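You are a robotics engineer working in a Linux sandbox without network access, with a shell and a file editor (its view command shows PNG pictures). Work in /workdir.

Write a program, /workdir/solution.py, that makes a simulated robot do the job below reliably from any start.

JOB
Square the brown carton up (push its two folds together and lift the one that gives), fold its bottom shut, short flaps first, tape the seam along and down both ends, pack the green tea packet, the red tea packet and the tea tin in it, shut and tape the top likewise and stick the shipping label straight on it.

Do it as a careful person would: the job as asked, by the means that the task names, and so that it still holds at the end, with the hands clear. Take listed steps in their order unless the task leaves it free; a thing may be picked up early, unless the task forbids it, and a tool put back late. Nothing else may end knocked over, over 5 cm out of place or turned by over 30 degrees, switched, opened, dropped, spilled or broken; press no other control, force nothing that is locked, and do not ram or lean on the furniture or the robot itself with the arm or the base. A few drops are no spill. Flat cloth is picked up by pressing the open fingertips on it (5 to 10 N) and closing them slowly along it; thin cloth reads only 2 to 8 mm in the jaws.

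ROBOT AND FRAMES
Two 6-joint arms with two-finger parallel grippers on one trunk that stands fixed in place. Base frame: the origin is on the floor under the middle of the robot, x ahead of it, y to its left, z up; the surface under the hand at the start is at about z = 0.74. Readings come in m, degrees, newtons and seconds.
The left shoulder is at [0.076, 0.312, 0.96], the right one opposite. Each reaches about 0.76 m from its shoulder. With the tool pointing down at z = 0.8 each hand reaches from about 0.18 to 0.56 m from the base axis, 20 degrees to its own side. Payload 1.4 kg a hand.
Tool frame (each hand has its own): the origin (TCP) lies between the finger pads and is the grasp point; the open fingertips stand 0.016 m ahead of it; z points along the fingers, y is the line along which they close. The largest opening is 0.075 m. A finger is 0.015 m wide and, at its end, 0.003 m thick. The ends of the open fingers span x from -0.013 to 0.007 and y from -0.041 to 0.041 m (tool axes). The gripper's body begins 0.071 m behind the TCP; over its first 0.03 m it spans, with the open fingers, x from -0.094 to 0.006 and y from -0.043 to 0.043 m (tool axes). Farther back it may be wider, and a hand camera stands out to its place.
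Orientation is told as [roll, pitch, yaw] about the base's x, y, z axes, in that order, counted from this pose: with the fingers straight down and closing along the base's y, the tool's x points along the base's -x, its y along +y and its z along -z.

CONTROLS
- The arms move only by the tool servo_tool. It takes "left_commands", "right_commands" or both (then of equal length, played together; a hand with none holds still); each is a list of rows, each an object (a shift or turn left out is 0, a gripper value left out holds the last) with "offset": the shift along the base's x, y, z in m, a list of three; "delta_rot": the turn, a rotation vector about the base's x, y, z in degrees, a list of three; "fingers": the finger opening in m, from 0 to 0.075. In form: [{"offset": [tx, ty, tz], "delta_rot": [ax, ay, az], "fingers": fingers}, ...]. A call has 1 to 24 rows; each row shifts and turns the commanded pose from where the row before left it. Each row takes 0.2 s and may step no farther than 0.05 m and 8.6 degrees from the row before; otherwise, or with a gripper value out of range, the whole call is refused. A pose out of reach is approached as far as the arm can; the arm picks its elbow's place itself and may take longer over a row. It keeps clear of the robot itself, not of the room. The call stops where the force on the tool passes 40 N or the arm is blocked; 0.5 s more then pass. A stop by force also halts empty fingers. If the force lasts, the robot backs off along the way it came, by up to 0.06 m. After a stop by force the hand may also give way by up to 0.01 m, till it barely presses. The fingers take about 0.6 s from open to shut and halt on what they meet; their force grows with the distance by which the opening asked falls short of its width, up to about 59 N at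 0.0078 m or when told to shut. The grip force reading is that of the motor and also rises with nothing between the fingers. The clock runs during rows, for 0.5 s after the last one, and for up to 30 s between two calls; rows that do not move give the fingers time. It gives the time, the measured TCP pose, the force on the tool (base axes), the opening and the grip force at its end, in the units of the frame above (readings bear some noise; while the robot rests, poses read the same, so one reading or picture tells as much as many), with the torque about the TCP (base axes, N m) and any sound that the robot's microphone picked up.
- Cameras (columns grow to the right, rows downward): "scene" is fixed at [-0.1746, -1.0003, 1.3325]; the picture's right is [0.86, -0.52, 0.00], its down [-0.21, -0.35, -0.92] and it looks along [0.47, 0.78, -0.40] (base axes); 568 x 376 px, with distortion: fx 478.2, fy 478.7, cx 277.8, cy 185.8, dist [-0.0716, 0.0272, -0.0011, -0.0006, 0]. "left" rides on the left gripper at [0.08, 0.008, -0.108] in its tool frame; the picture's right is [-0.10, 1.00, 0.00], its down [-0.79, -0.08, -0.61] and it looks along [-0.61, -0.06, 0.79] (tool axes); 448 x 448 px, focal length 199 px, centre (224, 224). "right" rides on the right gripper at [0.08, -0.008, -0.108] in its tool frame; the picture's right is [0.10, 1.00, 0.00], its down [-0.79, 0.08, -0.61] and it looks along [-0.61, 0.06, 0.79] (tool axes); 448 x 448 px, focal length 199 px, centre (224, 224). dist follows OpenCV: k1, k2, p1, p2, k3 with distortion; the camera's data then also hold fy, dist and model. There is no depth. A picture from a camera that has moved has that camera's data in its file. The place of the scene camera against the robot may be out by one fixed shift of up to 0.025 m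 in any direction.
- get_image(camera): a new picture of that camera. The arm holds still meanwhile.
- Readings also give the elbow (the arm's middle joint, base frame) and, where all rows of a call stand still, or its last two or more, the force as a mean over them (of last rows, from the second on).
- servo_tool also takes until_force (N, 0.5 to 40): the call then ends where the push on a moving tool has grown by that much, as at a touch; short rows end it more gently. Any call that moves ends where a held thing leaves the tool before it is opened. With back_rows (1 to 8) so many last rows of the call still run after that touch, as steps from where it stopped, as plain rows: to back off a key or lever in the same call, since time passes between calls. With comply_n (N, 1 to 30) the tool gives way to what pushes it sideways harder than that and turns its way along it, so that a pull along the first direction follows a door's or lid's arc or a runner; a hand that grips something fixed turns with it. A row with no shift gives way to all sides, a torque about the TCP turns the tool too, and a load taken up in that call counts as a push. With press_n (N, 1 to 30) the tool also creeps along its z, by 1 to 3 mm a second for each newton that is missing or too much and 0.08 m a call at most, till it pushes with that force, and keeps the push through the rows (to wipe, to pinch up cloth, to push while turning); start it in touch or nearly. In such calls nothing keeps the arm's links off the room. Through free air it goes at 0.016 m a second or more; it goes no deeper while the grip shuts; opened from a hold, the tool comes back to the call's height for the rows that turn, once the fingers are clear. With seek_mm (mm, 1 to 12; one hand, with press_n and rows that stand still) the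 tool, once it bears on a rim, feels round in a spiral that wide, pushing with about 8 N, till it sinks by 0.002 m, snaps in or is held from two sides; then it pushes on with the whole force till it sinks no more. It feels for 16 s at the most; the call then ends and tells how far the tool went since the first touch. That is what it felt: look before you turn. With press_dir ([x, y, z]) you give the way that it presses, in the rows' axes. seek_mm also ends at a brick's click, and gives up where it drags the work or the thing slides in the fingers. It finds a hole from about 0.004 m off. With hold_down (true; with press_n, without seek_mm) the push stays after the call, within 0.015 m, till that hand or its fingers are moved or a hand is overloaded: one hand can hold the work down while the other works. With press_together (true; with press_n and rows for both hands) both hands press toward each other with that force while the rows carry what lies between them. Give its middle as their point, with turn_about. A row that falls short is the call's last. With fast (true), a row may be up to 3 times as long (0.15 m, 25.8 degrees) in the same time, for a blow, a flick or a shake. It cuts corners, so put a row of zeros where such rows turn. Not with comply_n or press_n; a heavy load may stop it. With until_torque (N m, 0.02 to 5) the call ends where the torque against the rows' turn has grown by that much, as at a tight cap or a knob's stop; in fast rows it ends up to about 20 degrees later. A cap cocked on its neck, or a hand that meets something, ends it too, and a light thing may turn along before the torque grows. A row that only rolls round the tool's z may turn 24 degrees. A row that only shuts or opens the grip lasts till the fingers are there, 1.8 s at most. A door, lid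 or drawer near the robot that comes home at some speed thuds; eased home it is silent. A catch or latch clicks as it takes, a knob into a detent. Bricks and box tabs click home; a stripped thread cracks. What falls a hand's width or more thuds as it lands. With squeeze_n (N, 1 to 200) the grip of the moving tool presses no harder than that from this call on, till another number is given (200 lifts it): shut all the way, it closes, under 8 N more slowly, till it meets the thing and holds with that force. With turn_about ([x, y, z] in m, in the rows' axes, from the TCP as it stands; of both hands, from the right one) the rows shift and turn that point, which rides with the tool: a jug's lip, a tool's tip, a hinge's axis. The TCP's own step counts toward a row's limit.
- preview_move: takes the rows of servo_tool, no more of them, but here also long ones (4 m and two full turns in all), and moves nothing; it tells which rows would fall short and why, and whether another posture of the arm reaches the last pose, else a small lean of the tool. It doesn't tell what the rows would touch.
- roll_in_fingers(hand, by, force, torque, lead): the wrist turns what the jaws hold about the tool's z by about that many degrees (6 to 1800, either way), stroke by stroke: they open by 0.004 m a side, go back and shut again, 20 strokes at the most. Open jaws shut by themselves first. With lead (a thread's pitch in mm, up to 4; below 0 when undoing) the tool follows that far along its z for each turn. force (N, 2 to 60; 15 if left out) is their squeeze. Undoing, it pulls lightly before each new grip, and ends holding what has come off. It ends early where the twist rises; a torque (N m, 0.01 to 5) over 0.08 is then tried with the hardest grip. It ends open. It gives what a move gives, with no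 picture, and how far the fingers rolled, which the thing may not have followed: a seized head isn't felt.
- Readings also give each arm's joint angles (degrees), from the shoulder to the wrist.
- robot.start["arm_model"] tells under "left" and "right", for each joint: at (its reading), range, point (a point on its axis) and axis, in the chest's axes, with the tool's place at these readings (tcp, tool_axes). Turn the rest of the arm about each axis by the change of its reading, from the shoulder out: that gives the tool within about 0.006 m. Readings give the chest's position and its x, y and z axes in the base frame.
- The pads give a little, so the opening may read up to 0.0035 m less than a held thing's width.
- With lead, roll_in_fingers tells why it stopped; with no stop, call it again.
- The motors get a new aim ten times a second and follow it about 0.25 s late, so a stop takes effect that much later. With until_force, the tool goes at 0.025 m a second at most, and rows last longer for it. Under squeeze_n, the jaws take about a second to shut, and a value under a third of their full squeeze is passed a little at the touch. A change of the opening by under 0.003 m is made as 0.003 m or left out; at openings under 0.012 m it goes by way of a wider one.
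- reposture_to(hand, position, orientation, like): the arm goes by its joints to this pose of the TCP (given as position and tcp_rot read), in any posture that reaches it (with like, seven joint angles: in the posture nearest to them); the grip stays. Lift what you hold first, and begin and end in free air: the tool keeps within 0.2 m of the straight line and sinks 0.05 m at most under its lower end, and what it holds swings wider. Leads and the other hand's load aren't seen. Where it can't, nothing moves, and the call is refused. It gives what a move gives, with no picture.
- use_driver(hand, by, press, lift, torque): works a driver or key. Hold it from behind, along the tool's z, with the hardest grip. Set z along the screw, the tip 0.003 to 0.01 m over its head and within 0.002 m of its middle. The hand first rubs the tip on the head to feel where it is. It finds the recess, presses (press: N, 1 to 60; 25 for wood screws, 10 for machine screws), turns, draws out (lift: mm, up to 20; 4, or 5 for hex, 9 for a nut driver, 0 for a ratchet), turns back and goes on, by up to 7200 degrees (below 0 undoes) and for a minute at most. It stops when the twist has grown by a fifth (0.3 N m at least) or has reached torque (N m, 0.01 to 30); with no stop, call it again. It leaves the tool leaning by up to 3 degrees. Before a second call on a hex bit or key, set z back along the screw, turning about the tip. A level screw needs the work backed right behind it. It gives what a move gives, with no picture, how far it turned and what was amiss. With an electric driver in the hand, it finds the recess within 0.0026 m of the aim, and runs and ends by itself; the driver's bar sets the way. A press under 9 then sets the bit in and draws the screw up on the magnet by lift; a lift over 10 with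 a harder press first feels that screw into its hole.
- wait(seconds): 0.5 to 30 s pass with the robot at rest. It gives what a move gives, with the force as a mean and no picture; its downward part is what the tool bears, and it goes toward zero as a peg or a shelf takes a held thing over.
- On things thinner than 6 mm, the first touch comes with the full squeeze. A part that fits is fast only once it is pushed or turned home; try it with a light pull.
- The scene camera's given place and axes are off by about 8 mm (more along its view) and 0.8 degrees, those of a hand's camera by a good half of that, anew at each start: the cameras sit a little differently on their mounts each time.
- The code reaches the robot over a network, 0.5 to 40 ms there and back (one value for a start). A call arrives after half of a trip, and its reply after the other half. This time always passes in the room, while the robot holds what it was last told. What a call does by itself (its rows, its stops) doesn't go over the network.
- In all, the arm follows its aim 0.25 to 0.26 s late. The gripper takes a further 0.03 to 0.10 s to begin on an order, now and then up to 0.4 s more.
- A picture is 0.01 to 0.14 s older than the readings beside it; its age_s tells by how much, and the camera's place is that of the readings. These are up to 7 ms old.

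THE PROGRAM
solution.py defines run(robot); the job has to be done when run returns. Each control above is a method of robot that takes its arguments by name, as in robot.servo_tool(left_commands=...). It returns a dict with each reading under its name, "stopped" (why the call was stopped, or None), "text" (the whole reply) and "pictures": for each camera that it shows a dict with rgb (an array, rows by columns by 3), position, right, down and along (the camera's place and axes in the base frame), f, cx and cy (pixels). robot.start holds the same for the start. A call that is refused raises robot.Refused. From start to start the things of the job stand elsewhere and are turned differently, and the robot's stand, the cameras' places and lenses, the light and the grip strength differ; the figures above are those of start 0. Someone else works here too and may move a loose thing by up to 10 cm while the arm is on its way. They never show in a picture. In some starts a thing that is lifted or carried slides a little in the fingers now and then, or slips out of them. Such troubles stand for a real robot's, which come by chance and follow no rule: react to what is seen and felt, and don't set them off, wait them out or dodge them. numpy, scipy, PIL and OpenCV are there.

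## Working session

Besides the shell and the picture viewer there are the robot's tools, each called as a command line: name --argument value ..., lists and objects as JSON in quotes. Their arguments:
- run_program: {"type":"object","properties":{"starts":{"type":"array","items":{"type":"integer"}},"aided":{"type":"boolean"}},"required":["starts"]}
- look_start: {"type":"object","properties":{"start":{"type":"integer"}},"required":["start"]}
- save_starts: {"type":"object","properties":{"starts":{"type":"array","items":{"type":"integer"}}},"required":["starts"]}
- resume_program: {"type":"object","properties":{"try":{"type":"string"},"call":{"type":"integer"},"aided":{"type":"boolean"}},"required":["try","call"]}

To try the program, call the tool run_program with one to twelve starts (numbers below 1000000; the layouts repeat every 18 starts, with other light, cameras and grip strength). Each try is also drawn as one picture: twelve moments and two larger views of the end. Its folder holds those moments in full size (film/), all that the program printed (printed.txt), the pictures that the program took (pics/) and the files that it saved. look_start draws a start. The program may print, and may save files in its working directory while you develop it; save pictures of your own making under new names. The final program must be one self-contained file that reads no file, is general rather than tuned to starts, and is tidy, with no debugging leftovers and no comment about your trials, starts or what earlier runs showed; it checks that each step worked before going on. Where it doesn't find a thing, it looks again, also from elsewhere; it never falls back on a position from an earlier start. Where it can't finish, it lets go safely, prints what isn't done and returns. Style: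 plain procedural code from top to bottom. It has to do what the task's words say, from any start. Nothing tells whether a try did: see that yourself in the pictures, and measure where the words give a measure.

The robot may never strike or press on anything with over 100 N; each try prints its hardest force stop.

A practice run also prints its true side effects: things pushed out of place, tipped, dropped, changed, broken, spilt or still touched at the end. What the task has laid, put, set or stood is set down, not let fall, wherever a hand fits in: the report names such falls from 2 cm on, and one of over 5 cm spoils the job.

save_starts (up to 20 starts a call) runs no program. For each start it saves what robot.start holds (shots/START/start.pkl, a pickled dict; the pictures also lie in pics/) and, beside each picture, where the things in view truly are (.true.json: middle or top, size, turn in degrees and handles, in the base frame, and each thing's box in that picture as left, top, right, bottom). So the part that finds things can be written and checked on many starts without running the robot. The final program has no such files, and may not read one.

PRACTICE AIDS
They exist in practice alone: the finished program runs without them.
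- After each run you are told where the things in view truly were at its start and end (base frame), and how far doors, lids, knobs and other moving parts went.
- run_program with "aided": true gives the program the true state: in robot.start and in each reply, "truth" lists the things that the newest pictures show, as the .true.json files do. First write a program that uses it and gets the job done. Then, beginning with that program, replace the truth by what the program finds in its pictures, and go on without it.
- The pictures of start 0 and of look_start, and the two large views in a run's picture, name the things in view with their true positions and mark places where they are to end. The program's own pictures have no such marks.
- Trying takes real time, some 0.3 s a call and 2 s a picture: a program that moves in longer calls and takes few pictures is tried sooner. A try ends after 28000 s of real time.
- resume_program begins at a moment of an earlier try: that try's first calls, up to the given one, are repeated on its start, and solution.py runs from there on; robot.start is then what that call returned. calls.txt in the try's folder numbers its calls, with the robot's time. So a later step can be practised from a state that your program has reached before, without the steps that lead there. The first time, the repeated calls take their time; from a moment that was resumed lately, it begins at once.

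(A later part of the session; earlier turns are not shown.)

run_program --starts '[162,163,164,165,166,168,171,173,174,176,177,179]'

```text
start 162: the program ran to its end; ended at 1362 s after 901 calls; force stops 0; side effects: none; picture: runs/086_start162/film.png
truly, at the start (base frame, m): brown carton middle [0.43, -0.141, 0.742], turned -91.0 degrees; tea packet middle [0.379, 0.246, 0.768], turned -91.0 degrees; brown carton inside top [0.385, -0.141, 0.818], turned -91.0 degrees; tea packet middle [0.376, 0.084, 0.768], turned -91.0 degrees; tea tin middle [0.378, 0.165, 0.768], turned -91.0 degrees; shipping label middle [0.548, 0.162, 0.823], turned -91.0 degrees; brown carton left bottom flap middle [0.345, -0.11, 0.748], turned to 0.0 degrees (shut 90.0, open 0.0); brown carton front bottom flap middle [0.341, -0.14, 0.742], turned to 0.0 degrees (shut 90.0, open 0.0); brown carton left wall middle [0.43, -0.111, 0.748], turned to 2.0 degrees (shut 90.0, open 0.0); brown carton back bottom flap middle [0.339, -0.29, 0.751], turned to 0.0 degrees (shut 90.0, open 0.0); brown carton left top flap middle [0.515, -0.113, 0.748], turned to 0.0 degrees (shut 90.0, open 0.0); brown carton back wall middle [0.427, -0.291, 0.751], turned to 178.0 degrees (shut 90.0, open 0.0); parts board middle [0.478, 0.163, 0.744], turned -91.0 degrees; brown carton right bottom flap middle [0.342, -0.32, 0.744], turned to -0.0 degrees (shut 90.0, open 0.0); brown carton front top flap middle [0.519, -0.143, 0.742], turned to 0.0 degrees (shut 90.0, open 0.0); brown carton right wall middle [0.427, -0.322, 0.744], turned to 2.0 degrees (shut 90.0, open 0.0)
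truly, at the end (base frame, m): brown carton middle [0.489, -0.174, 0.792], turned -58.0 degrees; shipping label middle [0.454, -0.202, 0.845], turned -147.0 degrees; brown carton back top flap middle [0.394, -0.24, 0.843], turned to 90.3 degrees (shut 90.0, open 0.0); brown carton right top flap middle [0.46, -0.276, 0.839], turned to 89.9 degrees (shut 90.0, open 0.0); brown carton back wall middle [0.362, -0.26, 0.792], turned to 92.5 degrees (shut 90.0, open 0.0); brown carton front top flap middle [0.457, -0.194, 0.843], turned to 90.2 degrees (shut 90.0, open 0.0); brown carton left top flap middle [0.391, -0.158, 0.839], turned to 89.9 degrees (shut 90.0, open 0.0); brown carton right wall middle [0.482, -0.308, 0.792], turned to 87.5 degrees (shut 90.0, open 0.0); tea towel middle [0.479, 0.396, 0.768], its own corners [[0.487, 0.495, 0.749], [0.587, 0.452, 0.745], [0.543, 0.396, 0.775], [0.363, 0.404, 0.745]], 17% lying open; brown carton left wall middle [0.369, -0.126, 0.792], turned to 87.5 degrees (shut 90.0, open 0.0); washing tub middle [0.496, 0.415, 0.77], turned -90.0 degrees; red tape gun middle [0.493, -0.506, 0.777], turned 8.0 degrees; parts board middle [0.5, -0.509, 0.744], turned -81.0 degrees; parts board middle [0.479, 0.163, 0.744], turned -91.0 degrees
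truly, parts that move: brown carton left bottom flap turns from 90 (shut) to 0 (open) degrees: 0 at the start, -0.5 to 134.3 on the way, 89.7 at the end; brown carton front bottom flap turns from 90 (shut) to 0 (open) degrees: 0 at the start, 0 to 90.5 on the way, 90 at the end; brown carton left wall turns from 90 (shut) to 0 (open) degrees: 2 at the start, 2 to 135.1 on the way, 87.5 at the end; brown carton back bottom flap turns from 90 (shut) to 0 (open) degrees: 0 at the start, -3.9 to 90.3 on the way, 90 at the end; brown carton left top flap turns from 90 (shut) to 0 (open) degrees: 0 at the start, -0.1 to 131 on the way, 89.9 at the end; brown carton back wall turns from 90 (shut) to 0 (open) degrees: 178 at the start, 45 to 178 on the way, 92.5 at the end; brown carton right bottom flap turns from 90 (shut) to 0 (open) degrees: -0 at the start, -0.4 to 132.7 on the way, 89.7 at the end; brown carton front top flap turns from 90 (shut) to 0 (open) degrees: 0 at the start, -2.9 to 90.3 on the way, 90.2 at the end

start 163: the program ran to its end; ended at 1279 s after 856 calls; force stops 0; side effects: none; picture: runs/086_start163/film.png
truly, at the start (base frame, m): brown carton middle [0.429, -0.195, 0.742], turned -76.0 degrees; tea packet middle [0.346, 0.146, 0.768], turned -90.0 degrees; brown carton inside top [0.386, -0.206, 0.818], turned -76.0 degrees; tea packet middle [0.346, -0.016, 0.768], turned -90.0 degrees; tea tin middle [0.346, 0.065, 0.768], turned -90.0 degrees; shipping label middle [0.516, 0.065, 0.823], turned -90.0 degrees; brown carton left bottom flap middle [0.339, -0.187, 0.748], turned to 0.0 degrees (shut 90.0, open 0.0); brown carton front bottom flap middle [0.343, -0.217, 0.742], turned to 0.1 degrees (shut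 90.0, open 0.0); brown carton left wall middle [0.421, -0.166, 0.748], turned to 2.0 degrees (shut 90.0, open 0.0); parts board middle [0.446, 0.065, 0.744], turned -90.0 degrees; brown carton back bottom flap middle [0.38, -0.362, 0.751], turned to 0.0 degrees (shut 90.0, open 0.0); brown carton back wall middle [0.466, -0.34, 0.751], turned to 178.0 degrees (shut 90.0, open 0.0); brown carton left top flap middle [0.504, -0.145, 0.748], turned to 0.0 degrees (shut 90.0, open 0.0); brown carton right bottom flap middle [0.391, -0.39, 0.744], turned to -0.0 degrees (shut 90.0, open 0.0); label feeder middle [0.542, 0.065, 0.785], turned -90.0 degrees; brown carton front top flap middle [0.515, -0.173, 0.742], turned to 0.1 degrees (shut 90.0, open 0.0)
truly, at the end (base frame, m): brown carton middle [0.487, -0.19, 0.792], turned -57.0 degrees; shipping label middle [0.446, -0.219, 0.845], turned -148.0 degrees; brown carton back top flap middle [0.391, -0.255, 0.843], turned to 90.2 degrees (shut 90.0, open 0.0); brown carton right top flap middle [0.46, -0.291, 0.839], turned to 90.0 degrees (shut 90.0, open 0.0); brown carton back wall middle [0.359, -0.276, 0.792], turned to 90.9 degrees (shut 90.0, open 0.0); brown carton left top flap middle [0.386, -0.175, 0.839], turned to 90.0 degrees (shut 90.0, open 0.0); brown carton front top flap middle [0.455, -0.211, 0.843], turned to 90.3 degrees (shut 90.0, open 0.0); brown carton right wall middle [0.481, -0.322, 0.792], turned to 89.1 degrees (shut 90.0, open 0.0); tea towel middle [0.429, 0.296, 0.768], its own corners [[0.437, 0.395, 0.749], [0.537, 0.352, 0.745], [0.493, 0.296, 0.775], [0.313, 0.304, 0.745]], 17% lying open; brown carton back bottom flap middle [0.391, -0.255, 0.742], turned to 90.0 degrees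 (shut 90.0, open 0.0); brown carton left wall middle [0.364, -0.143, 0.792], turned to 89.1 degrees (shut 90.0, open 0.0); washing tub middle [0.446, 0.315, 0.77], turned -90.0 degrees; red tape gun middle [0.437, -0.592, 0.777], turned -2.0 degrees; parts board middle [0.438, -0.597, 0.744], turned -91.0 degrees
truly, parts that move: brown carton left bottom flap turns from 90 (shut) to 0 (open) degrees: 0 at the start, 0 to 133.6 on the way, 89.7 at the end; brown carton front bottom flap turns from 90 (shut) to 0 (open) degrees: 0.1 at the start, -0 to 90.9 on the way, 90 at the end; brown carton left wall turns from 90 (shut) to 0 (open) degrees: 2 at the start, 2 to 135.1 on the way, 89.1 at the end; brown carton back bottom flap turns from 90 (shut) to 0 (open) degrees: 0 at the start, -2.2 to 90.3 on the way, 90 at the end; brown carton back wall turns from 90 (shut) to 0 (open) degrees: 178 at the start, 45 to 178 on the way, 90.9 at the end; brown carton left top flap turns from 90 (shut) to 0 (open) degrees: 0 at the start, 0 to 132 on the way, 90 at the end; brown carton right bottom flap turns from 90 (shut) to 0 (open) degrees: -0 at the start, -0 to 132.6 on the way, 89.7 at the end; brown carton front top flap turns from 90 (shut) to 0 (open) degrees: 0.1 at the start, -3.2 to 90.3 on the way, 90.3 at the end

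start 164: the program ran to its end; ended at 1377 s after 932 calls; force stops 1, the hardest at 50 N; side effects: none; picture: runs/086_start164/film.png
truly, at the start (base frame, m): brown carton middle [0.4, -0.09, 0.742], turned -75.0 degrees; tea packet middle [0.346, 0.246, 0.768], turned -90.0 degrees; brown carton inside top [0.357, -0.102, 0.818], turned -75.0 degrees; tea packet middle [0.346, 0.084, 0.768], turned -90.0 degrees; tea tin middle [0.346, 0.165, 0.768], turned -90.0 degrees; shipping label middle [0.516, 0.165, 0.823], turned -90.0 degrees; brown carton left bottom flap middle [0.311, -0.084, 0.748], turned to 0.0 degrees (shut 90.0, open 0.0); brown carton front bottom flap middle [0.315, -0.114, 0.742], turned to 0.0 degrees (shut 90.0, open 0.0); brown carton left wall middle [0.392, -0.061, 0.748], turned to 2.0 degrees (shut 90.0, open 0.0); brown carton back bottom flap middle [0.354, -0.258, 0.751], turned to 0.0 degrees (shut 90.0, open 0.0); brown carton back wall middle [0.44, -0.235, 0.751], turned to 178.0 degrees (shut 90.0, open 0.0); brown carton left top flap middle [0.474, -0.039, 0.748], turned to 0.0 degrees (shut 90.0, open 0.0); brown carton right bottom flap middle [0.366, -0.286, 0.744], turned to -0.0 degrees (shut 90.0, open 0.0); brown carton front top flap middle [0.486, -0.067, 0.742], turned to 0.0 degrees (shut 90.0, open 0.0); brown carton right wall middle [0.448, -0.264, 0.744], turned to 2.0 degrees (shut 90.0, open 0.0); parts board middle [0.446, 0.165, 0.744], turned -90.0 degrees
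truly, at the end (base frame, m): brown carton middle [0.479, -0.165, 0.792], turned -58.0 degrees; shipping label middle [0.441, -0.196, 0.845], turned -148.0 degrees; brown carton back top flap middle [0.384, -0.231, 0.843], turned to 90.2 degrees (shut 90.0, open 0.0); brown carton right top flap middle [0.45, -0.267, 0.839], turned to 90.0 degrees (shut 90.0, open 0.0); brown carton back wall middle [0.352, -0.251, 0.792], turned to 92.4 degrees (shut 90.0, open 0.0); brown carton front top flap middle [0.447, -0.185, 0.843], turned to 90.3 degrees (shut 90.0, open 0.0); brown carton left top flap middle [0.381, -0.149, 0.839], turned to 90.0 degrees (shut 90.0, open 0.0); brown carton right wall middle [0.472, -0.299, 0.792], turned to 87.6 degrees (shut 90.0, open 0.0); tea towel middle [0.429, 0.396, 0.768], its own corners [[0.437, 0.495, 0.749], [0.537, 0.452, 0.745], [0.493, 0.396, 0.775], [0.313, 0.404, 0.745]], 17% lying open; red tape gun middle [0.441, -0.48, 0.777], turned -3.0 degrees; washing tub middle [0.446, 0.415, 0.77], turned -90.0 degrees; brown carton back bottom flap middle [0.384, -0.231, 0.742], turned to 90.0 degrees (shut 90.0, open 0.0); parts board middle [0.445, -0.487, 0.744], turned -92.0 degrees; brown carton left wall middle [0.359, -0.117, 0.792], turned to 87.6 degrees (shut 90.0, open 0.0); parts board middle [0.446, 0.165, 0.744], turned -90.0 degrees
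truly, parts that move: brown carton left bottom flap turns from 90 (shut) to 0 (open) degrees: 0 at the start, 0 to 134.1 on the way, 89.7 at the end; brown carton front bottom flap turns from 90 (shut) to 0 (open) degrees: 0 at the start, -0.1 to 90.3 on the way, 90 at the end; brown carton left wall turns from 90 (shut) to 0 (open) degrees: 2 at the start, 2 to 135.1 on the way, 87.6 at the end; brown carton back bottom flap turns from 90 (shut) to 0 (open) degrees: 0 at the start, -4.2 to 90.3 on the way, 90 at the end; brown carton back wall turns from 90 (shut) to 0 (open) degrees: 178 at the start, 45 to 178 on the way, 92.4 at the end; brown carton left top flap turns from 90 (shut) to 0 (open) degrees: 0 at the start, -0.8 to 131 on the way, 90 at the end; brown carton right bottom flap turns from 90 (shut) to 0 (open) degrees: -0 at the start, -0 to 132.3 on the way, 89.7 at the end; brown carton front top flap turns from 90 (shut) to 0 (open) degrees: 0 at the start, -2.8 to 90.3 on the way, 90.3 at the end
Could not pack the green tea packet: the arm was stopped: stopped in row 2 (left hand): the force on the tool passed its limit at 50 N (the readings are from after the stop); the commanded pose is now the measured one.

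start 165: the program ran to its end; ended at 1289 s after 846 calls; force stops 0; side effects: none; picture: runs/086_start165/film.png
truly, at the start (base frame, m): brown carton middle [0.398, -0.2, 0.742], turned -82.0 degrees; tea packet middle [0.346, 0.146, 0.768], turned -90.0 degrees; brown carton inside top [0.353, -0.206, 0.818], turned -82.0 degrees; tea packet middle [0.346, -0.016, 0.768], turned -90.0 degrees; tea tin middle [0.346, 0.065, 0.768], turned -90.0 degrees; shipping label middle [0.516, 0.065, 0.823], turned -90.0 degrees; brown carton left bottom flap middle [0.309, -0.182, 0.748], turned to 0.0 degrees (shut 90.0, open 0.0); brown carton front bottom flap middle [0.31, -0.212, 0.742], turned to 0.0 degrees (shut 90.0, open 0.0); parts board middle [0.446, 0.065, 0.744], turned -90.0 degrees; brown carton left wall middle [0.393, -0.17, 0.748], turned to 2.0 degrees (shut 90.0, open 0.0); label feeder middle [0.542, 0.065, 0.785], turned -90.0 degrees; tea towel middle [0.429, 0.296, 0.768], its own corners [[0.437, 0.395, 0.749], [0.537, 0.352, 0.745], [0.493, 0.296, 0.775], [0.313, 0.304, 0.745]], 17% lying open; brown carton left top flap middle [0.478, -0.159, 0.748], turned to 0.0 degrees (shut 90.0, open 0.0); brown carton back bottom flap middle [0.33, -0.361, 0.751], turned to 0.0 degrees (shut 90.0, open 0.0); brown carton front top flap middle [0.486, -0.188, 0.742], turned to 0.0 degrees (shut 90.0, open 0.0); brown carton back wall middle [0.418, -0.349, 0.751], turned to 178.0 degrees (shut 90.0, open 0.0)
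truly, at the end (base frame, m): brown carton middle [0.487, -0.199, 0.792], turned -58.0 degrees; shipping label middle [0.453, -0.22, 0.845], turned -148.0 degrees; brown carton back top flap middle [0.39, -0.261, 0.843], turned to 90.1 degrees (shut 90.0, open 0.0); brown carton right top flap middle [0.459, -0.298, 0.839], turned to 89.8 degrees (shut 90.0, open 0.0); brown carton back wall middle [0.358, -0.281, 0.792], turned to 90.1 degrees (shut 90.0, open 0.0); brown carton left top flap middle [0.386, -0.182, 0.839], turned to 89.8 degrees (shut 90.0, open 0.0); brown carton front top flap middle [0.455, -0.219, 0.843], turned to 90.1 degrees (shut 90.0, open 0.0); tea towel middle [0.429, 0.296, 0.768], its own corners [[0.437, 0.395, 0.749], [0.537, 0.352, 0.745], [0.493, 0.296, 0.775], [0.313, 0.304, 0.745]], 17% lying open; brown carton right wall middle [0.48, -0.33, 0.792], turned to 89.9 degrees (shut 90.0, open 0.0); washing tub middle [0.446, 0.315, 0.77], turned -90.0 degrees; brown carton back bottom flap middle [0.39, -0.261, 0.742], turned to 90.0 degrees (shut 90.0, open 0.0); brown carton left wall middle [0.365, -0.15, 0.792], turned to 89.9 degrees (shut 90.0, open 0.0); red tape gun middle [0.439, -0.599, 0.777], turned 4.0 degrees; parts board middle [0.443, -0.609, 0.744], turned -86.0 degrees
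truly, parts that move: brown carton left bottom flap turns from 90 (shut) to 0 (open) degrees: 0 at the start, 0 to 133.3 on the way, 89.7 at the end; brown carton front bottom flap turns from 90 (shut) to 0 (open) degrees: 0 at the start, 0 to 90.9 on the way, 90 at the end; brown carton left wall turns from 90 (shut) to 0 (open) degrees: 2 at the start, 2 to 135.1 on the way, 89.9 at the end; brown carton left top flap turns from 90 (shut) to 0 (open) degrees: 0 at the start, 0 to 132.1 on the way, 89.8 at the end; brown carton back bottom flap turns from 90 (shut) to 0 (open) degrees: 0 at the start, -5.1 to 90.3 on the way, 90 at the end; brown carton front top flap turns from 90 (shut) to 0 (open) degrees: 0 at the start, -3.4 to 90.3 on the way, 90.1 at the end; brown carton back wall turns from 90 (shut) to 0 (open) degrees: 178 at the start, 45 to 178 on the way, 90.1 at the end; brown carton right bottom flap turns from 90 (shut) to 0 (open) degrees: -0 at the start, -0 to 130.6 on the way, 89.7 at the end

start 166: the program ran to its end; ended at 1407 s after 957 calls; force stops 0; side effects: none; picture: runs/086_start166/film.png
truly, at the start (base frame, m): tea packet middle [0.468, 0.041, 0.768], turned -87.0 degrees; brown carton inside top [0.496, -0.276, 0.818], turned -103.0 degrees; tea packet middle [0.476, -0.121, 0.768], turned -87.0 degrees; tea tin middle [0.472, -0.04, 0.768], turned -87.0 degrees; shipping label middle [0.642, -0.032, 0.823], turned -87.0 degrees; brown carton left bottom flap middle [0.463, -0.238, 0.748], turned to 0.0 degrees (shut 90.0, open 0.0); brown carton front bottom flap middle [0.453, -0.266, 0.742], turned to 0.0 degrees (shut 90.0, open 0.0); brown carton back bottom flap middle [0.42, -0.413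, 0.751], turned to 0.0 degrees (shut 90.0, open 0.0); brown carton left wall middle [0.546, -0.257, 0.748], turned to 2.0 degrees (shut 90.0, open 0.0); brown carton right bottom flap middle [0.417, -0.443, 0.744], turned to -0.0 degrees (shut 90.0, open 0.0); brown carton back wall middle [0.506, -0.432, 0.751], turned to 178.0 degrees (shut 90.0, open 0.0); parts board middle [0.572, -0.035, 0.744], turned -87.0 degrees; brown carton right wall middle [0.5, -0.462, 0.744], turned to 2.0 degrees (shut 90.0, open 0.0); brown carton left top flap middle [0.629, -0.275, 0.748], turned to 0.0 degrees (shut 90.0, open 0.0); tea towel middle [0.579, 0.196, 0.768], its own corners [[0.587, 0.295, 0.749], [0.687, 0.252, 0.745], [0.643, 0.196, 0.775], [0.463, 0.204, 0.745]], 17% lying open; brown carton front top flap middle [0.626, -0.305, 0.742], turned to 0.0 degrees (shut 90.0, open 0.0)
truly, at the end (base frame, m): brown carton middle [0.534, -0.255, 0.792], turned -61.0 degrees; shipping label middle [0.495, -0.283, 0.845], turned -152.0 degrees; brown carton back top flap middle [0.436, -0.315, 0.843], turned to 90.2 degrees (shut 90.0, open 0.0); brown carton left top flap middle [0.436, -0.233, 0.839], turned to 90.0 degrees (shut 90.0, open 0.0); brown carton back wall middle [0.402, -0.334, 0.792], turned to 92.3 degrees (shut 90.0, open 0.0); brown carton right top flap middle [0.5, -0.355, 0.839], turned to 90.0 degrees (shut 90.0, open 0.0); brown carton front top flap middle [0.5, -0.273, 0.843], turned to 90.3 degrees (shut 90.0, open 0.0); brown carton left wall middle [0.416, -0.201, 0.792], turned to 87.7 degrees (shut 90.0, open 0.0); brown carton right wall middle [0.519, -0.388, 0.792], turned to 87.7 degrees (shut 90.0, open 0.0); brown carton back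 bottom flap middle [0.436, -0.315, 0.742], turned to 90.0 degrees (shut 90.0, open 0.0)
truly, parts that move: brown carton left bottom flap turns from 90 (shut) to 0 (open) degrees: 0 at the start, 0 to 119.1 on the way, 89.7 at the end; brown carton front bottom flap turns from 90 (shut) to 0 (open) degrees: 0 at the start, 0 to 91 on the way, 90 at the end; brown carton back bottom flap turns from 90 (shut) to 0 (open) degrees: 0 at the start, -2.2 to 90.3 on the way, 90 at the end; brown carton left wall turns from 90 (shut) to 0 (open) degrees: 2 at the start, 2 to 135.1 on the way, 87.7 at the end; brown carton right bottom flap turns from 90 (shut) to 0 (open) degrees: -0 at the start, -0 to 132.1 on the way, 89.7 at the end; brown carton back wall turns from 90 (shut) to 0 (open) degrees: 178 at the start, 45 to 178 on the way, 92.3 at the end; brown carton right wall turns from 90 (shut) to 0 (open) degrees: 2 at the start, 2 to 135.1 on the way, 87.7 at the end; brown carton left top flap turns from 90 (shut) to 0 (open) degrees: 0 at the start, -1.5 to 122.9 on the way, 90 at the end
Could not turn its bottom up: the carton slipped from between the hands.
Could not tape the bottom: the right hand cannot reach.
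Could not tape the bottom: the right hand cannot reach.
Could not tape the bottom: the right hand cannot reach.

start 168: the program ran to its end; ended at 1332 s after 899 calls; force stops 0; side effects: none; picture: runs/086_start168/film.png
truly, at the start (base frame, m): brown carton middle [0.396, -0.252, 0.742], turned -99.0 degrees; tea packet middle [0.332, 0.091, 0.768], turned -89.0 degrees; brown carton inside top [0.352, -0.246, 0.818], turned -99.0 degrees; tea packet middle [0.336, -0.07, 0.768], turned -89.0 degrees; tea tin middle [0.334, 0.01, 0.768], turned -89.0 degrees; shipping label middle [0.504, 0.015, 0.823], turned -89.0 degrees; brown carton front bottom flap middle [0.308, -0.239, 0.742], turned to 0.0 degrees (shut 90.0, open 0.0); brown carton left bottom flap middle [0.316, -0.21, 0.748], turned to 0.0 degrees (shut 90.0, open 0.0); brown carton back bottom flap middle [0.285, -0.387, 0.751], turned to 0.0 degrees (shut 90.0, open 0.0); brown carton left wall middle [0.4, -0.223, 0.748], turned to 2.0 degrees (shut 90.0, open 0.0); tea towel middle [0.429, 0.246, 0.768], its own corners [[0.437, 0.345, 0.749], [0.537, 0.302, 0.745], [0.493, 0.246, 0.775], [0.313, 0.254, 0.745]], 17% lying open; brown carton back wall middle [0.373, -0.401, 0.751], turned to 178.0 degrees (shut 90.0, open 0.0); washing tub middle [0.446, 0.265, 0.77], turned -90.0 degrees; brown carton left top flap middle [0.484, -0.236, 0.748], turned to 0.0 degrees (shut 90.0, open 0.0); brown carton front top flap middle [0.484, -0.266, 0.742], turned to 0.0 degrees (shut 90.0, open 0.0); brown carton back top flap middle [0.461, -0.414, 0.751], turned to 0.0 degrees (shut 90.0, open 0.0)
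truly, at the end (base frame, m): brown carton middle [0.491, -0.201, 0.792], turned -58.0 degrees; shipping label middle [0.453, -0.227, 0.845], turned -149.0 degrees; brown carton back top flap middle [0.396, -0.267, 0.843], turned to 90.3 degrees (shut 90.0, open 0.0); brown carton right top flap middle [0.463, -0.303, 0.839], turned to 90.0 degrees (shut 90.0, open 0.0); brown carton back wall middle [0.364, -0.288, 0.792], turned to 92.3 degrees (shut 90.0, open 0.0); brown carton left top flap middle [0.392, -0.185, 0.839], turned to 90.0 degrees (shut 90.0, open 0.0); brown carton front top flap middle [0.458, -0.221, 0.843], turned to 90.3 degrees (shut 90.0, open 0.0); brown carton right wall middle [0.484, -0.335, 0.792], turned to 87.7 degrees (shut 90.0, open 0.0); tea towel middle [0.429, 0.246, 0.768], its own corners [[0.437, 0.345, 0.749], [0.537, 0.302, 0.745], [0.493, 0.246, 0.775], [0.313, 0.254, 0.745]], 17% lying open; washing tub middle [0.446, 0.265, 0.77], turned -90.0 degrees; brown carton left wall middle [0.37, -0.154, 0.792], turned to 87.7 degrees (shut 90.0, open 0.0); brown carton front bottom flap middle [0.458, -0.221, 0.742], turned to 90.0 degrees (shut 90.0, open 0.0); red tape gun middle [0.442, -0.641, 0.777], turned 6.0 degrees
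truly, parts that move: brown carton front bottom flap turns from 90 (shut) to 0 (open) degrees: 0 at the start, -2.2 to 90.5 on the way, 90 at the end; brown carton left bottom flap turns from 90 (shut) to 0 (open) degrees: 0 at the start, 0 to 135.9 on the way, 89.7 at the end; brown carton back bottom flap turns from 90 (shut) to 0 (open) degrees: 0 at the start, -3.3 to 90.3 on the way, 90 at the end; brown carton left wall turns from 90 (shut) to 0 (open) degrees: 2 at the start, 2 to 135.1 on the way, 87.7 at the end; brown carton back wall turns from 90 (shut) to 0 (open) degrees: 178 at the start, 45 to 178 on the way, 92.3 at the end; brown carton left top flap turns from 90 (shut) to 0 (open) degrees: 0 at the start, -2.4 to 132.1 on the way, 90 at the end; brown carton front top flap turns from 90 (shut) to 0 (open) degrees: 0 at the start, -2.7 to 90.4 on the way, 90.3 at the end; brown carton back top flap turns from 90 (shut) to 0 (open) degrees: 0 at the start, -3.4 to 90.6 on the way, 90.3 at the end
Could not tape the bottom: the tape gun slipped out of the fingers.

start 171: the program ran to its end; ended at 1493 s after 1008 calls; force stops 0; side effects: none; picture: runs/086_start171/film.png
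truly, at the start (base frame, m): tea packet middle [0.606, -0.044, 0.768], turned 82.0 degrees; brown carton inside top [0.449, -0.223, 0.818], turned -85.0 degrees; tea packet middle [0.628, 0.116, 0.768], turned 82.0 degrees; tea tin middle [0.617, 0.036, 0.768], turned 82.0 degrees; shipping label middle [0.449, 0.06, 0.823], turned 82.0 degrees; brown carton left bottom flap middle [0.406, -0.197, 0.748], turned to 0.0 degrees (shut 90.0, open 0.0); brown carton front bottom flap middle [0.405, -0.227, 0.742], turned to 0.0 degrees (shut 90.0, open 0.0); brown carton back bottom flap middle [0.418, -0.377, 0.751], turned to 0.0 degrees (shut 90.0, open 0.0); brown carton left wall middle [0.491, -0.19, 0.748], turned to 2.0 degrees (shut 90.0, open 0.0); brown carton right bottom flap middle [0.425, -0.406, 0.744], turned to -0.0 degrees (shut 90.0, open 0.0); brown carton back wall middle [0.507, -0.369, 0.751], turned to 178.0 degrees (shut 90.0, open 0.0); brown carton right wall middle [0.509, -0.399, 0.744], turned to 2.0 degrees (shut 90.0, open 0.0); brown carton left top flap middle [0.576, -0.182, 0.748], turned to 0.0 degrees (shut 90.0, open 0.0); brown carton front top flap middle [0.582, -0.212, 0.742], turned to 0.0 degrees (shut 90.0, open 0.0); brown carton back top flap middle [0.595, -0.361, 0.751], turned to 0.0 degrees (shut 90.0, open 0.0); tea towel middle [0.529, 0.296, 0.768], its own corners [[0.537, 0.395, 0.749], [0.637, 0.352, 0.745], [0.593, 0.296, 0.775], [0.413, 0.304, 0.745]], 17% lying open
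truly, at the end (base frame, m): shipping label middle [0.305, -0.273, 0.846], turned 168.0 degrees; brown carton back top flap middle [0.335, -0.336, 0.843], turned to 89.9 degrees (shut 90.0, open 0.0); brown carton left top flap middle [0.288, -0.268, 0.84], turned to 89.7 degrees (shut 90.0, open 0.0); brown carton right top flap middle [0.41, -0.333, 0.84], turned to 89.7 degrees (shut 90.0, open 0.0); brown carton front top flap middle [0.363, -0.264, 0.843], turned to 89.9 degrees (shut 90.0, open 0.0); brown carton back wall middle [0.317, -0.371, 0.793], turned to 92.6 degrees (shut 90.0, open 0.0); brown carton left wall middle [0.253, -0.253, 0.793], turned to 87.4 degrees (shut 90.0, open 0.0); brown carton right wall middle [0.444, -0.348, 0.793], turned to 87.4 degrees (shut 90.0, open 0.0); brown carton back bottom flap middle [0.334, -0.337, 0.742], turned to 89.8 degrees (shut 90.0, open 0.0); tea towel middle [0.529, 0.296, 0.768], its own corners [[0.537, 0.395, 0.749], [0.637, 0.352, 0.745], [0.593, 0.296, 0.775], [0.413, 0.304, 0.745]], 17% lying open; washing tub middle [0.546, 0.315, 0.77], turned -90.0 degrees; red tape gun middle [0.495, -0.589, 0.777], turned 21.0 degrees
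truly, parts that move: brown carton left bottom flap turns from 90 (shut) to 0 (open) degrees: 0 at the start, 0 to 135.3 on the way, 89.7 at the end; brown carton front bottom flap turns from 90 (shut) to 0 (open) degrees: 0 at the start, -0.6 to 90.6 on the way, 89.9 at the end; brown carton back bottom flap turns from 90 (shut) to 0 (open) degrees: 0 at the start, -4.3 to 90.3 on the way, 89.8 at the end; brown carton left wall turns from 90 (shut) to 0 (open) degrees: 2 at the start, 2 to 135.1 on the way, 87.4 at the end; brown carton right bottom flap turns from 90 (shut) to 0 (open) degrees: -0 at the start, -0 to 134.1 on the way, 89.7 at the end; brown carton back wall turns from 90 (shut) to 0 (open) degrees: 178 at the start, 44.9 to 178 on the way, 92.6 at the end; brown carton right wall turns from 90 (shut) to 0 (open) degrees: 2 at the start, 2 to 135.1 on the way, 87.4 at the end; brown carton left top flap turns from 90 (shut) to 0 (open) degrees: 0 at the start, -0.3 to 132.1 on the way, 89.7 at the end
Could not pack the green tea packet: something is in the left hand's way.
Could not pack the green tea packet: something is in the left hand's way.
Could not stick the label on: the label was not found.
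Could not stick the label on: the label is not straight on the carton.
Could not stick the label on: the label is not straight on the carton.
Could not stick the label on: the feeder was not found.
Not done: stick the label on; lay the tape gun as it was; draw the hands back

start 173: the program ran to its end; ended at 1442 s after 973 calls; force stops 0; side effects: none; picture: runs/086_start173/film.png
truly, at the start (base frame, m): tea packet middle [0.428, 0.192, 0.768], turned -88.0 degrees; brown carton inside top [0.468, -0.144, 0.818], turned -85.0 degrees; tea packet middle [0.433, 0.03, 0.768], turned -88.0 degrees; tea tin middle [0.431, 0.111, 0.768], turned -88.0 degrees; shipping label middle [0.6, 0.116, 0.823], turned -88.0 degrees; brown carton left bottom flap middle [0.425, -0.117, 0.748], turned to 0.0 degrees (shut 90.0, open 0.0); brown carton front bottom flap middle [0.424, -0.147, 0.742], turned to 0.0 degrees (shut 90.0, open 0.0); brown carton back bottom flap middle [0.437, -0.297, 0.751], turned to 0.0 degrees (shut 90.0, open 0.0); brown carton left wall middle [0.509, -0.11, 0.748], turned to 2.0 degrees (shut 90.0, open 0.0); parts board middle [0.53, 0.114, 0.744], turned -88.0 degrees; brown carton right bottom flap middle [0.443, -0.326, 0.744], turned to -0.0 degrees (shut 90.0, open 0.0); brown carton back wall middle [0.525, -0.289, 0.751], turned to 178.0 degrees (shut 90.0, open 0.0); brown carton right wall middle [0.528, -0.319, 0.744], turned to 2.0 degrees (shut 90.0, open 0.0); tea towel middle [0.529, 0.346, 0.768], its own corners [[0.537, 0.445, 0.749], [0.637, 0.402, 0.745], [0.593, 0.346, 0.775], [0.413, 0.354, 0.745]], 17% lying open; brown carton left top flap middle [0.594, -0.102, 0.748], turned to 0.0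 degrees (shut 90.0, open 0.0); label feeder middle [0.626, 0.117, 0.785], turned -88.0 degrees
truly, at the end (base frame, m): brown carton middle [0.51, -0.2, 0.792], turned -54.0 degrees; shipping label middle [0.471, -0.231, 0.845], turned -146.0 degrees; brown carton back top flap middle [0.417, -0.268, 0.843], turned to 90.1 degrees (shut 90.0, open 0.0); brown carton right top flap middle [0.488, -0.301, 0.839], turned to 90.0 degrees (shut 90.0, open 0.0); brown carton back wall middle [0.386, -0.29, 0.792], turned to 90.3 degrees (shut 90.0, open 0.0); brown carton left top flap middle [0.408, -0.189, 0.839], turned to 90.0 degrees (shut 90.0, open 0.0); brown carton front top flap middle [0.479, -0.222, 0.843], turned to 90.3 degrees (shut 90.0, open 0.0); brown carton right wall middle [0.51, -0.332, 0.792], turned to 89.7 degrees (shut 90.0, open 0.0); brown carton left wall middle [0.386, -0.158, 0.792], turned to 89.7 degrees (shut 90.0, open 0.0); tea towel middle [0.529, 0.346, 0.768], its own corners [[0.537, 0.445, 0.749], [0.637, 0.402, 0.745], [0.593, 0.346, 0.775], [0.413, 0.354, 0.745]], 17% lying open; washing tub middle [0.546, 0.365, 0.77], turned -90.0 degrees; red tape gun middle [0.551, -0.544, 0.777], turned -3.0 degrees
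truly, parts that move: brown carton left bottom flap turns from 90 (shut) to 0 (open) degrees: 0 at the start, 0 to 135 on the way, 89.7 at the end; brown carton front bottom flap turns from 90 (shut) to 0 (open) degrees: 0 at the start, -0.1 to 90.8 on the way, 90 at the end; brown carton back bottom flap turns from 90 (shut) to 0 (open) degrees: 0 at the start, -3.7 to 90.3 on the way, 90 at the end; brown carton left wall turns from 90 (shut) to 0 (open) degrees: 2 at the start, 2 to 135.1 on the way, 89.7 at the end; brown carton right bottom flap turns from 90 (shut) to 0 (open) degrees: -0 at the start, -0 to 133.4 on the way, 89.7 at the end; brown carton back wall turns from 90 (shut) to 0 (open) degrees: 178 at the start, 45 to 178 on the way, 90.3 at the end; brown carton right wall turns from 90 (shut) to 0 (open) degrees: 2 at the start, 2 to 135.1 on the way, 89.7 at the end; brown carton left top flap turns from 90 (shut) to 0 (open) degrees: 0 at the start, 0 to 130.9 on the way, 90 at the end
Could not tape the top: the tape does not run in one piece from the near end.

start 174: the program ran to its end; ended at 1347 s after 931 calls; force stops 0; side effects: none; picture: runs/086_start174/film.png
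truly, at the start (base frame, m): tea packet middle [0.32, 0.141, 0.768], turned -86.0 degrees; brown carton inside top [0.401, -0.213, 0.818], turned -84.0 degrees; tea packet middle [0.33, -0.021, 0.768], turned -86.0 degrees; tea tin middle [0.325, 0.06, 0.768], turned -86.0 degrees; shipping label middle [0.495, 0.07, 0.823], turned -86.0 degrees; brown carton left bottom flap middle [0.358, -0.187, 0.748], turned to 0.0 degrees (shut 90.0, open 0.0); parts board middle [0.425, 0.066, 0.744], turned -86.0 degrees; brown carton front bottom flap middle [0.357, -0.218, 0.742], turned to 0.0 degrees (shut 90.0, open 0.0); brown carton left wall middle [0.442, -0.179, 0.748], turned to 2.0 degrees (shut 90.0, open 0.0); label feeder middle [0.521, 0.072, 0.785], turned -86.0 degrees; brown carton back bottom flap middle [0.373, -0.367, 0.751], turned to 0.0 degrees (shut 90.0, open 0.0); brown carton left top flap middle [0.527, -0.17, 0.748], turned to 0.0 degrees (shut 90.0, open 0.0); tea towel middle [0.429, 0.296, 0.768], its own corners [[0.437, 0.395, 0.749], [0.537, 0.352, 0.745], [0.493, 0.296, 0.775], [0.313, 0.304, 0.745]], 17% lying open; brown carton right bottom flap middle [0.38, -0.396, 0.744], turned to -0.0 degrees (shut 90.0, open 0.0); brown carton front top flap middle [0.534, -0.2, 0.742], turned to 0.0 degrees (shut 90.0, open 0.0); brown carton back wall middle [0.461, -0.358, 0.751], turned to 178.0 degrees (shut 90.0, open 0.0)
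truly, at the end (base frame, m): brown carton middle [0.491, -0.195, 0.792], turned -58.0 degrees; shipping label middle [0.454, -0.226, 0.845], turned -149.0 degrees; brown carton back top flap middle [0.397, -0.262, 0.843], turned to 90.3 degrees (shut 90.0, open 0.0); brown carton right top flap middle [0.463, -0.298, 0.839], turned to 90.0 degrees (shut 90.0, open 0.0); brown carton back wall middle [0.364, -0.282, 0.792], turned to 92.5 degrees (shut 90.0, open 0.0); brown carton left top flap middle [0.393, -0.179, 0.839], turned to 90.0 degrees (shut 90.0, open 0.0); brown carton front top flap middle [0.459, -0.216, 0.843], turned to 90.3 degrees (shut 90.0, open 0.0); brown carton right wall middle [0.484, -0.329, 0.792], turned to 87.5 degrees (shut 90.0, open 0.0); tea towel middle [0.429, 0.296, 0.768], its own corners [[0.437, 0.395, 0.749], [0.537, 0.352, 0.745], [0.493, 0.296, 0.775], [0.313, 0.304, 0.745]], 17% lying open; washing tub middle [0.446, 0.315, 0.77], turned -90.0 degrees; brown carton back bottom flap middle [0.397, -0.262, 0.742], turned to 90.0 degrees (shut 90.0, open 0.0); brown carton left wall middle [0.371, -0.148, 0.792], turned to 87.5 degrees (shut 90.0, open 0.0); red tape gun middle [0.453, -0.592, 0.777], turned 0.0 degrees; parts board middle [0.456, -0.599, 0.744], turned -90.0 degrees
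truly, parts that move: brown carton left bottom flap turns from 90 (shut) to 0 (open) degrees: 0 at the start, 0 to 133.6 on the way, 89.7 at the end; brown carton front bottom flap turns from 90 (shut) to 0 (open) degrees: 0 at the start, -0.3 to 90.6 on the way, 90 at the end; brown carton left wall turns from 90 (shut) to 0 (open) degrees: 2 at the start, 2 to 135.1 on the way, 87.5 at the end; brown carton back bottom flap turns from 90 (shut) to 0 (open) degrees: 0 at the start, -4.5 to 90.3 on the way, 90 at the end; brown carton left top flap turns from 90 (shut) to 0 (open) degrees: 0 at the start, -1.7 to 132.1 on the way, 90 at the end; brown carton right bottom flap turns from 90 (shut) to 0 (open) degrees: -0 at the start, -0 to 133.6 on the way, 89.7 at the end; brown carton front top flap turns from 90 (shut) to 0 (open) degrees: 0 at the start, -2.7 to 90.3 on the way, 90.3 at the end; brown carton back wall turns from 90 (shut) to 0 (open) degrees: 178 at the start, 45 to 178 on the way, 92.5 at the end
Could not tape the top: the tape gun slipped out of the fingers.

start 176: the program ran to its end; ended at 1427 s after 990 calls; force stops 0; side effects: none; picture: runs/086_start176/film.png
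truly, at the start (base frame, m): brown carton middle [0.531, -0.145, 0.742], turned -87.0 degrees; tea packet middle [0.445, 0.182, 0.768], turned -92.0 degrees; brown carton inside top [0.486, -0.147, 0.818], turned -87.0 degrees; tea packet middle [0.438, 0.02, 0.768], turned -92.0 degrees; tea tin middle [0.441, 0.101, 0.768], turned -92.0 degrees; shipping label middle [0.611, 0.095, 0.823], turned -92.0 degrees; brown carton left bottom flap middle [0.444, -0.119, 0.748], turned to 0.0 degrees (shut 90.0, open 0.0); brown carton front bottom flap middle [0.442, -0.149, 0.742], turned to 0.0 degrees (shut 90.0, open 0.0); parts board middle [0.541, 0.097, 0.744], turned -92.0 degrees; tea towel middle [0.529, 0.346, 0.768], its own corners [[0.537, 0.445, 0.749], [0.637, 0.402, 0.745], [0.593, 0.346, 0.775], [0.413, 0.354, 0.745]], 17% lying open; brown carton back bottom flap middle [0.449, -0.299, 0.751], turned to 0.0 degrees (shut 90.0, open 0.0); brown carton left wall middle [0.529, -0.115, 0.748], turned to 2.0 degrees (shut 90.0, open 0.0); washing tub middle [0.546, 0.365, 0.77], turned -90.0 degrees; brown carton right bottom flap middle [0.454, -0.329, 0.744], turned to -0.0 degrees (shut 90.0, open 0.0); label feeder middle [0.637, 0.093, 0.785], turned -92.0 degrees; brown carton back wall middle [0.538, -0.294, 0.751], turned to 178.0 degrees (shut 90.0, open 0.0)
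truly, at the end (base frame, m): brown carton middle [0.5, -0.192, 0.792], turned -58.0 degrees; shipping label middle [0.461, -0.22, 0.845], turned -148.0 degrees; brown carton back top flap middle [0.405, -0.258, 0.843], turned to 90.1 degrees (shut 90.0, open 0.0); brown carton right top flap middle [0.472, -0.294, 0.839], turned to 89.9 degrees (shut 90.0, open 0.0); brown carton back wall middle [0.373, -0.279, 0.792], turned to 92.4 degrees (shut 90.0, open 0.0); brown carton left top flap middle [0.401, -0.176, 0.839], turned to 89.9 degrees (shut 90.0, open 0.0); brown carton front top flap middle [0.468, -0.212, 0.843], turned to 90.2 degrees (shut 90.0, open 0.0); brown carton right wall middle [0.493, -0.326, 0.792], turned to 87.6 degrees (shut 90.0, open 0.0); brown carton back bottom flap middle [0.405, -0.258, 0.742], turned to 90.0 degrees (shut 90.0, open 0.0); brown carton left wall middle [0.38, -0.145, 0.792], turned to 87.6 degrees (shut 90.0, open 0.0); tea towel middle [0.529, 0.346, 0.768], its own corners [[0.537, 0.445, 0.749], [0.637, 0.402, 0.745], [0.593, 0.346, 0.775], [0.413, 0.354, 0.745]], 17% lying open; washing tub middle [0.546, 0.365, 0.77], turned -90.0 degrees; red tape gun middle [0.523, -0.546, 0.777], turned -4.0 degrees
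truly, parts that move: brown carton left bottom flap turns from 90 (shut) to 0 (open) degrees: 0 at the start, 0 to 135.3 on the way, 89.7 at the end; brown carton front bottom flap turns from 90 (shut) to 0 (open) degrees: 0 at the start, -1.3 to 90.5 on the way, 90 at the end; brown carton back bottom flap turns from 90 (shut) to 0 (open) degrees: 0 at the start, -3.5 to 90.3 on the way, 90 at the end; brown carton left wall turns from 90 (shut) to 0 (open) degrees: 2 at the start, 2 to 135.1 on the way, 87.6 at the end; brown carton right bottom flap turns from 90 (shut) to 0 (open) degrees: -0 at the start, -0 to 132.7 on the way, 89.7 at the end; brown carton back wall turns from 90 (shut) to 0 (open) degrees: 178 at the start, 45 to 178 on the way, 92.4 at the end; brown carton right wall turns from 90 (shut) to 0 (open) degrees: 2 at the start, 2 to 135.1 on the way, 87.6 at the end; brown carton left top flap turns from 90 (shut) to 0 (open) degrees: 0 at the start, -2 to 132 on the way, 89.9 at the end
Could not push the carton's folds together: the carton stays flat.

start 177: the program ran to its end; ended at 1450 s after 992 calls; force stops 1, the hardest at 47 N; side effects: none; picture: runs/086_start177/film.png
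truly, at the start (base frame, m): brown carton middle [0.422, -0.164, 0.742], turned -79.0 degrees; tea packet middle [0.324, 0.198, 0.768], turned -91.0 degrees; brown carton inside top [0.379, -0.173, 0.818], turned -79.0 degrees; tea packet middle [0.322, 0.036, 0.768], turned -91.0 degrees; tea tin middle [0.323, 0.117, 0.768], turned -91.0 degrees; shipping label middle [0.493, 0.115, 0.823], turned -91.0 degrees; parts board middle [0.423, 0.116, 0.744], turned -91.0 degrees; brown carton left bottom flap middle [0.333, -0.151, 0.748], turned to 0.0 degrees (shut 90.0, open 0.0); label feeder middle [0.519, 0.114, 0.785], turned -91.0 degrees; brown carton front bottom flap middle [0.335, -0.182, 0.742], turned to 0.0 degrees (shut 90.0, open 0.0); tea towel middle [0.429, 0.346, 0.768], its own corners [[0.437, 0.445, 0.749], [0.537, 0.402, 0.745], [0.493, 0.346, 0.775], [0.313, 0.354, 0.745]], 17% lying open; brown carton left wall middle [0.417, -0.135, 0.748], turned to 2.0 degrees (shut 90.0, open 0.0); washing tub middle [0.446, 0.365, 0.77], turned -90.0 degrees; brown carton left top flap middle [0.5, -0.118, 0.748], turned to 0.0 degrees (shut 90.0, open 0.0); brown carton back bottom flap middle [0.365, -0.329, 0.751], turned to 0.0 degrees (shut 90.0, open 0.0); brown carton front top flap middle [0.51, -0.147, 0.742], turned to 0.0 degrees (shut 90.0, open 0.0)
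truly, at the end (base frame, m): brown carton middle [0.489, -0.193, 0.792], turned -58.0 degrees; shipping label middle [0.455, -0.221, 0.845], turned -148.0 degrees; brown carton back top flap middle [0.394, -0.259, 0.843], turned to 90.3 degrees (shut 90.0, open 0.0); brown carton right top flap middle [0.461, -0.295, 0.839], turned to 90.0 degrees (shut 90.0, open 0.0); brown carton back wall middle [0.362, -0.279, 0.792], turned to 92.0 degrees (shut 90.0, open 0.0); brown carton left top flap middle [0.39, -0.178, 0.839], turned to 90.0 degrees (shut 90.0, open 0.0); brown carton front top flap middle [0.457, -0.214, 0.843], turned to 90.3 degrees (shut 90.0, open 0.0); tea towel middle [0.429, 0.346, 0.768], its own corners [[0.437, 0.445, 0.749], [0.537, 0.402, 0.745], [0.493, 0.346, 0.775], [0.313, 0.354, 0.745]], 17% lying open; brown carton right wall middle [0.483, -0.327, 0.792], turned to 88.0 degrees (shut 90.0, open 0.0); washing tub middle [0.446, 0.365, 0.77], turned -90.0 degrees; brown carton back bottom flap middle [0.394, -0.259, 0.742], turned to 90.0 degrees (shut 90.0, open 0.0); brown carton left wall middle [0.369, -0.146, 0.792], turned to 88.0 degrees (shut 90.0, open 0.0); red tape gun middle [0.452, -0.552, 0.777], turned 4.0 degrees; parts board middle [0.453, -0.555, 0.744], turned -86.0 degrees; parts board middle [0.423, 0.116, 0.744], turned -91.0 degrees; label feeder middle [0.519, 0.115, 0.785], turned -91.0 degrees
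truly, parts that move: brown carton left bottom flap turns from 90 (shut) to 0 (open) degrees: 0 at the start, 0 to 138.1 on the way, 89.7 at the end; brown carton front bottom flap turns from 90 (shut) to 0 (open) degrees: 0 at the start, 0 to 90.6 on the way, 90 at the end; brown carton left wall turns from 90 (shut) to 0 (open) degrees: 2 at the start, 2 to 135.1 on the way, 88 at the end; brown carton left top flap turns from 90 (shut) to 0 (open) degrees: 0 at the start, 0 to 131.2 on the way, 90 at the end; brown carton back bottom flap turns from 90 (shut) to 0 (open) degrees: 0 at the start, -3.6 to 90.3 on the way, 90 at the end; brown carton front top flap turns from 90 (shut) to 0 (open) degrees: 0 at the start, -3.1 to 90.3 on the way, 90.3 at the end; brown carton back wall turns from 90 (shut) to 0 (open) degrees: 178 at the start, 45 to 178 on the way, 92 at the end; brown carton right bottom flap turns from 90 (shut) to 0 (open) degrees: -0 at the start, -0 to 131.4 on the way, 89.7 at the end
Could not pack the red tea packet: the arm was stopped: stopped in row 2 (right hand): the force on the tool passed its limit at 47 N (the readings are from after the stop); the commanded pose is now the measured one.

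start 179: the program ran to its end; ended at 1325 s after 876 calls; force stops 0; side effects: none; picture: runs/086_start179/film.png
truly, at the start (base frame, m): brown carton middle [0.445, -0.109, 0.742], turned -101.0 degrees; tea packet middle [0.337, 0.245, 0.768], turned -95.0 degrees; brown carton inside top [0.402, -0.101, 0.818], turned -101.0 degrees; tea packet middle [0.322, 0.084, 0.768], turned -95.0 degrees; tea tin middle [0.33, 0.165, 0.768], turned -95.0 degrees; shipping label middle [0.499, 0.149, 0.823], turned -95.0 degrees; parts board middle [0.429, 0.155, 0.744], turned -95.0 degrees; brown carton front bottom flap middle [0.358, -0.093, 0.742], turned to 0.0 degrees (shut 90.0, open 0.0); brown carton left bottom flap middle [0.368, -0.064, 0.748], turned to 0.0 degrees (shut 90.0, open 0.0); brown carton back bottom flap middle [0.33, -0.24, 0.751], turned to 0.0 degrees (shut 90.0, open 0.0); label feeder middle [0.525, 0.146, 0.785], turned -95.0 degrees; brown carton left wall middle [0.451, -0.08, 0.748], turned to 2.0 degrees (shut 90.0, open 0.0); tea towel middle [0.429, 0.396, 0.768], its own corners [[0.437, 0.495, 0.749], [0.537, 0.452, 0.745], [0.493, 0.396, 0.775], [0.313, 0.404, 0.745]], 17% lying open; brown carton back wall middle [0.418, -0.256, 0.751], turned to 178.0 degrees (shut 90.0, open 0.0); washing tub middle [0.446, 0.415, 0.77], turned -90.0 degrees; brown carton left top flap middle [0.534, -0.095, 0.748], turned to 0.0 degrees (shut 90.0, open 0.0)
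truly, at the end (base frame, m): brown carton middle [0.487, -0.182, 0.792], turned -57.0 degrees; shipping label middle [0.448, -0.208, 0.845], turned -147.0 degrees; brown carton back top flap middle [0.392, -0.248, 0.843], turned to 90.2 degrees (shut 90.0, open 0.0); brown carton right top flap middle [0.46, -0.283, 0.839], turned to 89.9 degrees (shut 90.0, open 0.0); brown carton back wall middle [0.36, -0.269, 0.792], turned to 91.6 degrees (shut 90.0, open 0.0); brown carton left top flap middle [0.387, -0.167, 0.839], turned to 89.9 degrees (shut 90.0, open 0.0); brown carton front top flap middle [0.455, -0.203, 0.843], turned to 90.2 degrees (shut 90.0, open 0.0); brown carton right wall middle [0.482, -0.315, 0.792], turned to 88.4 degrees (shut 90.0, open 0.0); tea towel middle [0.429, 0.396, 0.768], its own corners [[0.437, 0.495, 0.749], [0.537, 0.452, 0.745], [0.493, 0.396, 0.775], [0.313, 0.404, 0.745]], 17% lying open; washing tub middle [0.446, 0.415, 0.77], turned -90.0 degrees; red tape gun middle [0.435, -0.5, 0.777], turned -6.0 degrees; brown carton left wall middle [0.365, -0.136, 0.792], turned to 88.4 degrees (shut 90.0, open 0.0); parts board middle [0.436, -0.502, 0.744], turned -93.0 degrees; parts board middle [0.43, 0.155, 0.744], turned -95.0 degrees; label feeder middle [0.526, 0.147, 0.785], turned -96.0 degrees
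truly, parts that move: brown carton front bottom flap turns from 90 (shut) to 0 (open) degrees: 0 at the start, 0 to 90.5 on the way, 90 at the end; brown carton left bottom flap turns from 90 (shut) to 0 (open) degrees: 0 at the start, 0 to 133.1 on the way, 89.7 at the end; brown carton back bottom flap turns from 90 (shut) to 0 (open) degrees: 0 at the start, -4.6 to 90.3 on the way, 90 at the end; brown carton left wall turns from 90 (shut) to 0 (open) degrees: 2 at the start, 2 to 135.1 on the way, 88.4 at the end; brown carton back wall turns from 90 (shut) to 0 (open) degrees: 178 at the start, 45 to 178 on the way, 91.6 at the end; brown carton left top flap turns from 90 (shut) to 0 (open) degrees: 0 at the start, -0.1 to 131.1 on the way, 89.9 at the end; brown carton front top flap turns from 90 (shut) to 0 (open) degrees: 0 at the start, -3.2 to 90.3 on the way, 90.2 at the end; brown carton back top flap turns from 90 (shut) to 0 (open) degrees: 0 at the start, -3.7 to 90.3 on the way, 90.2 at the end
```

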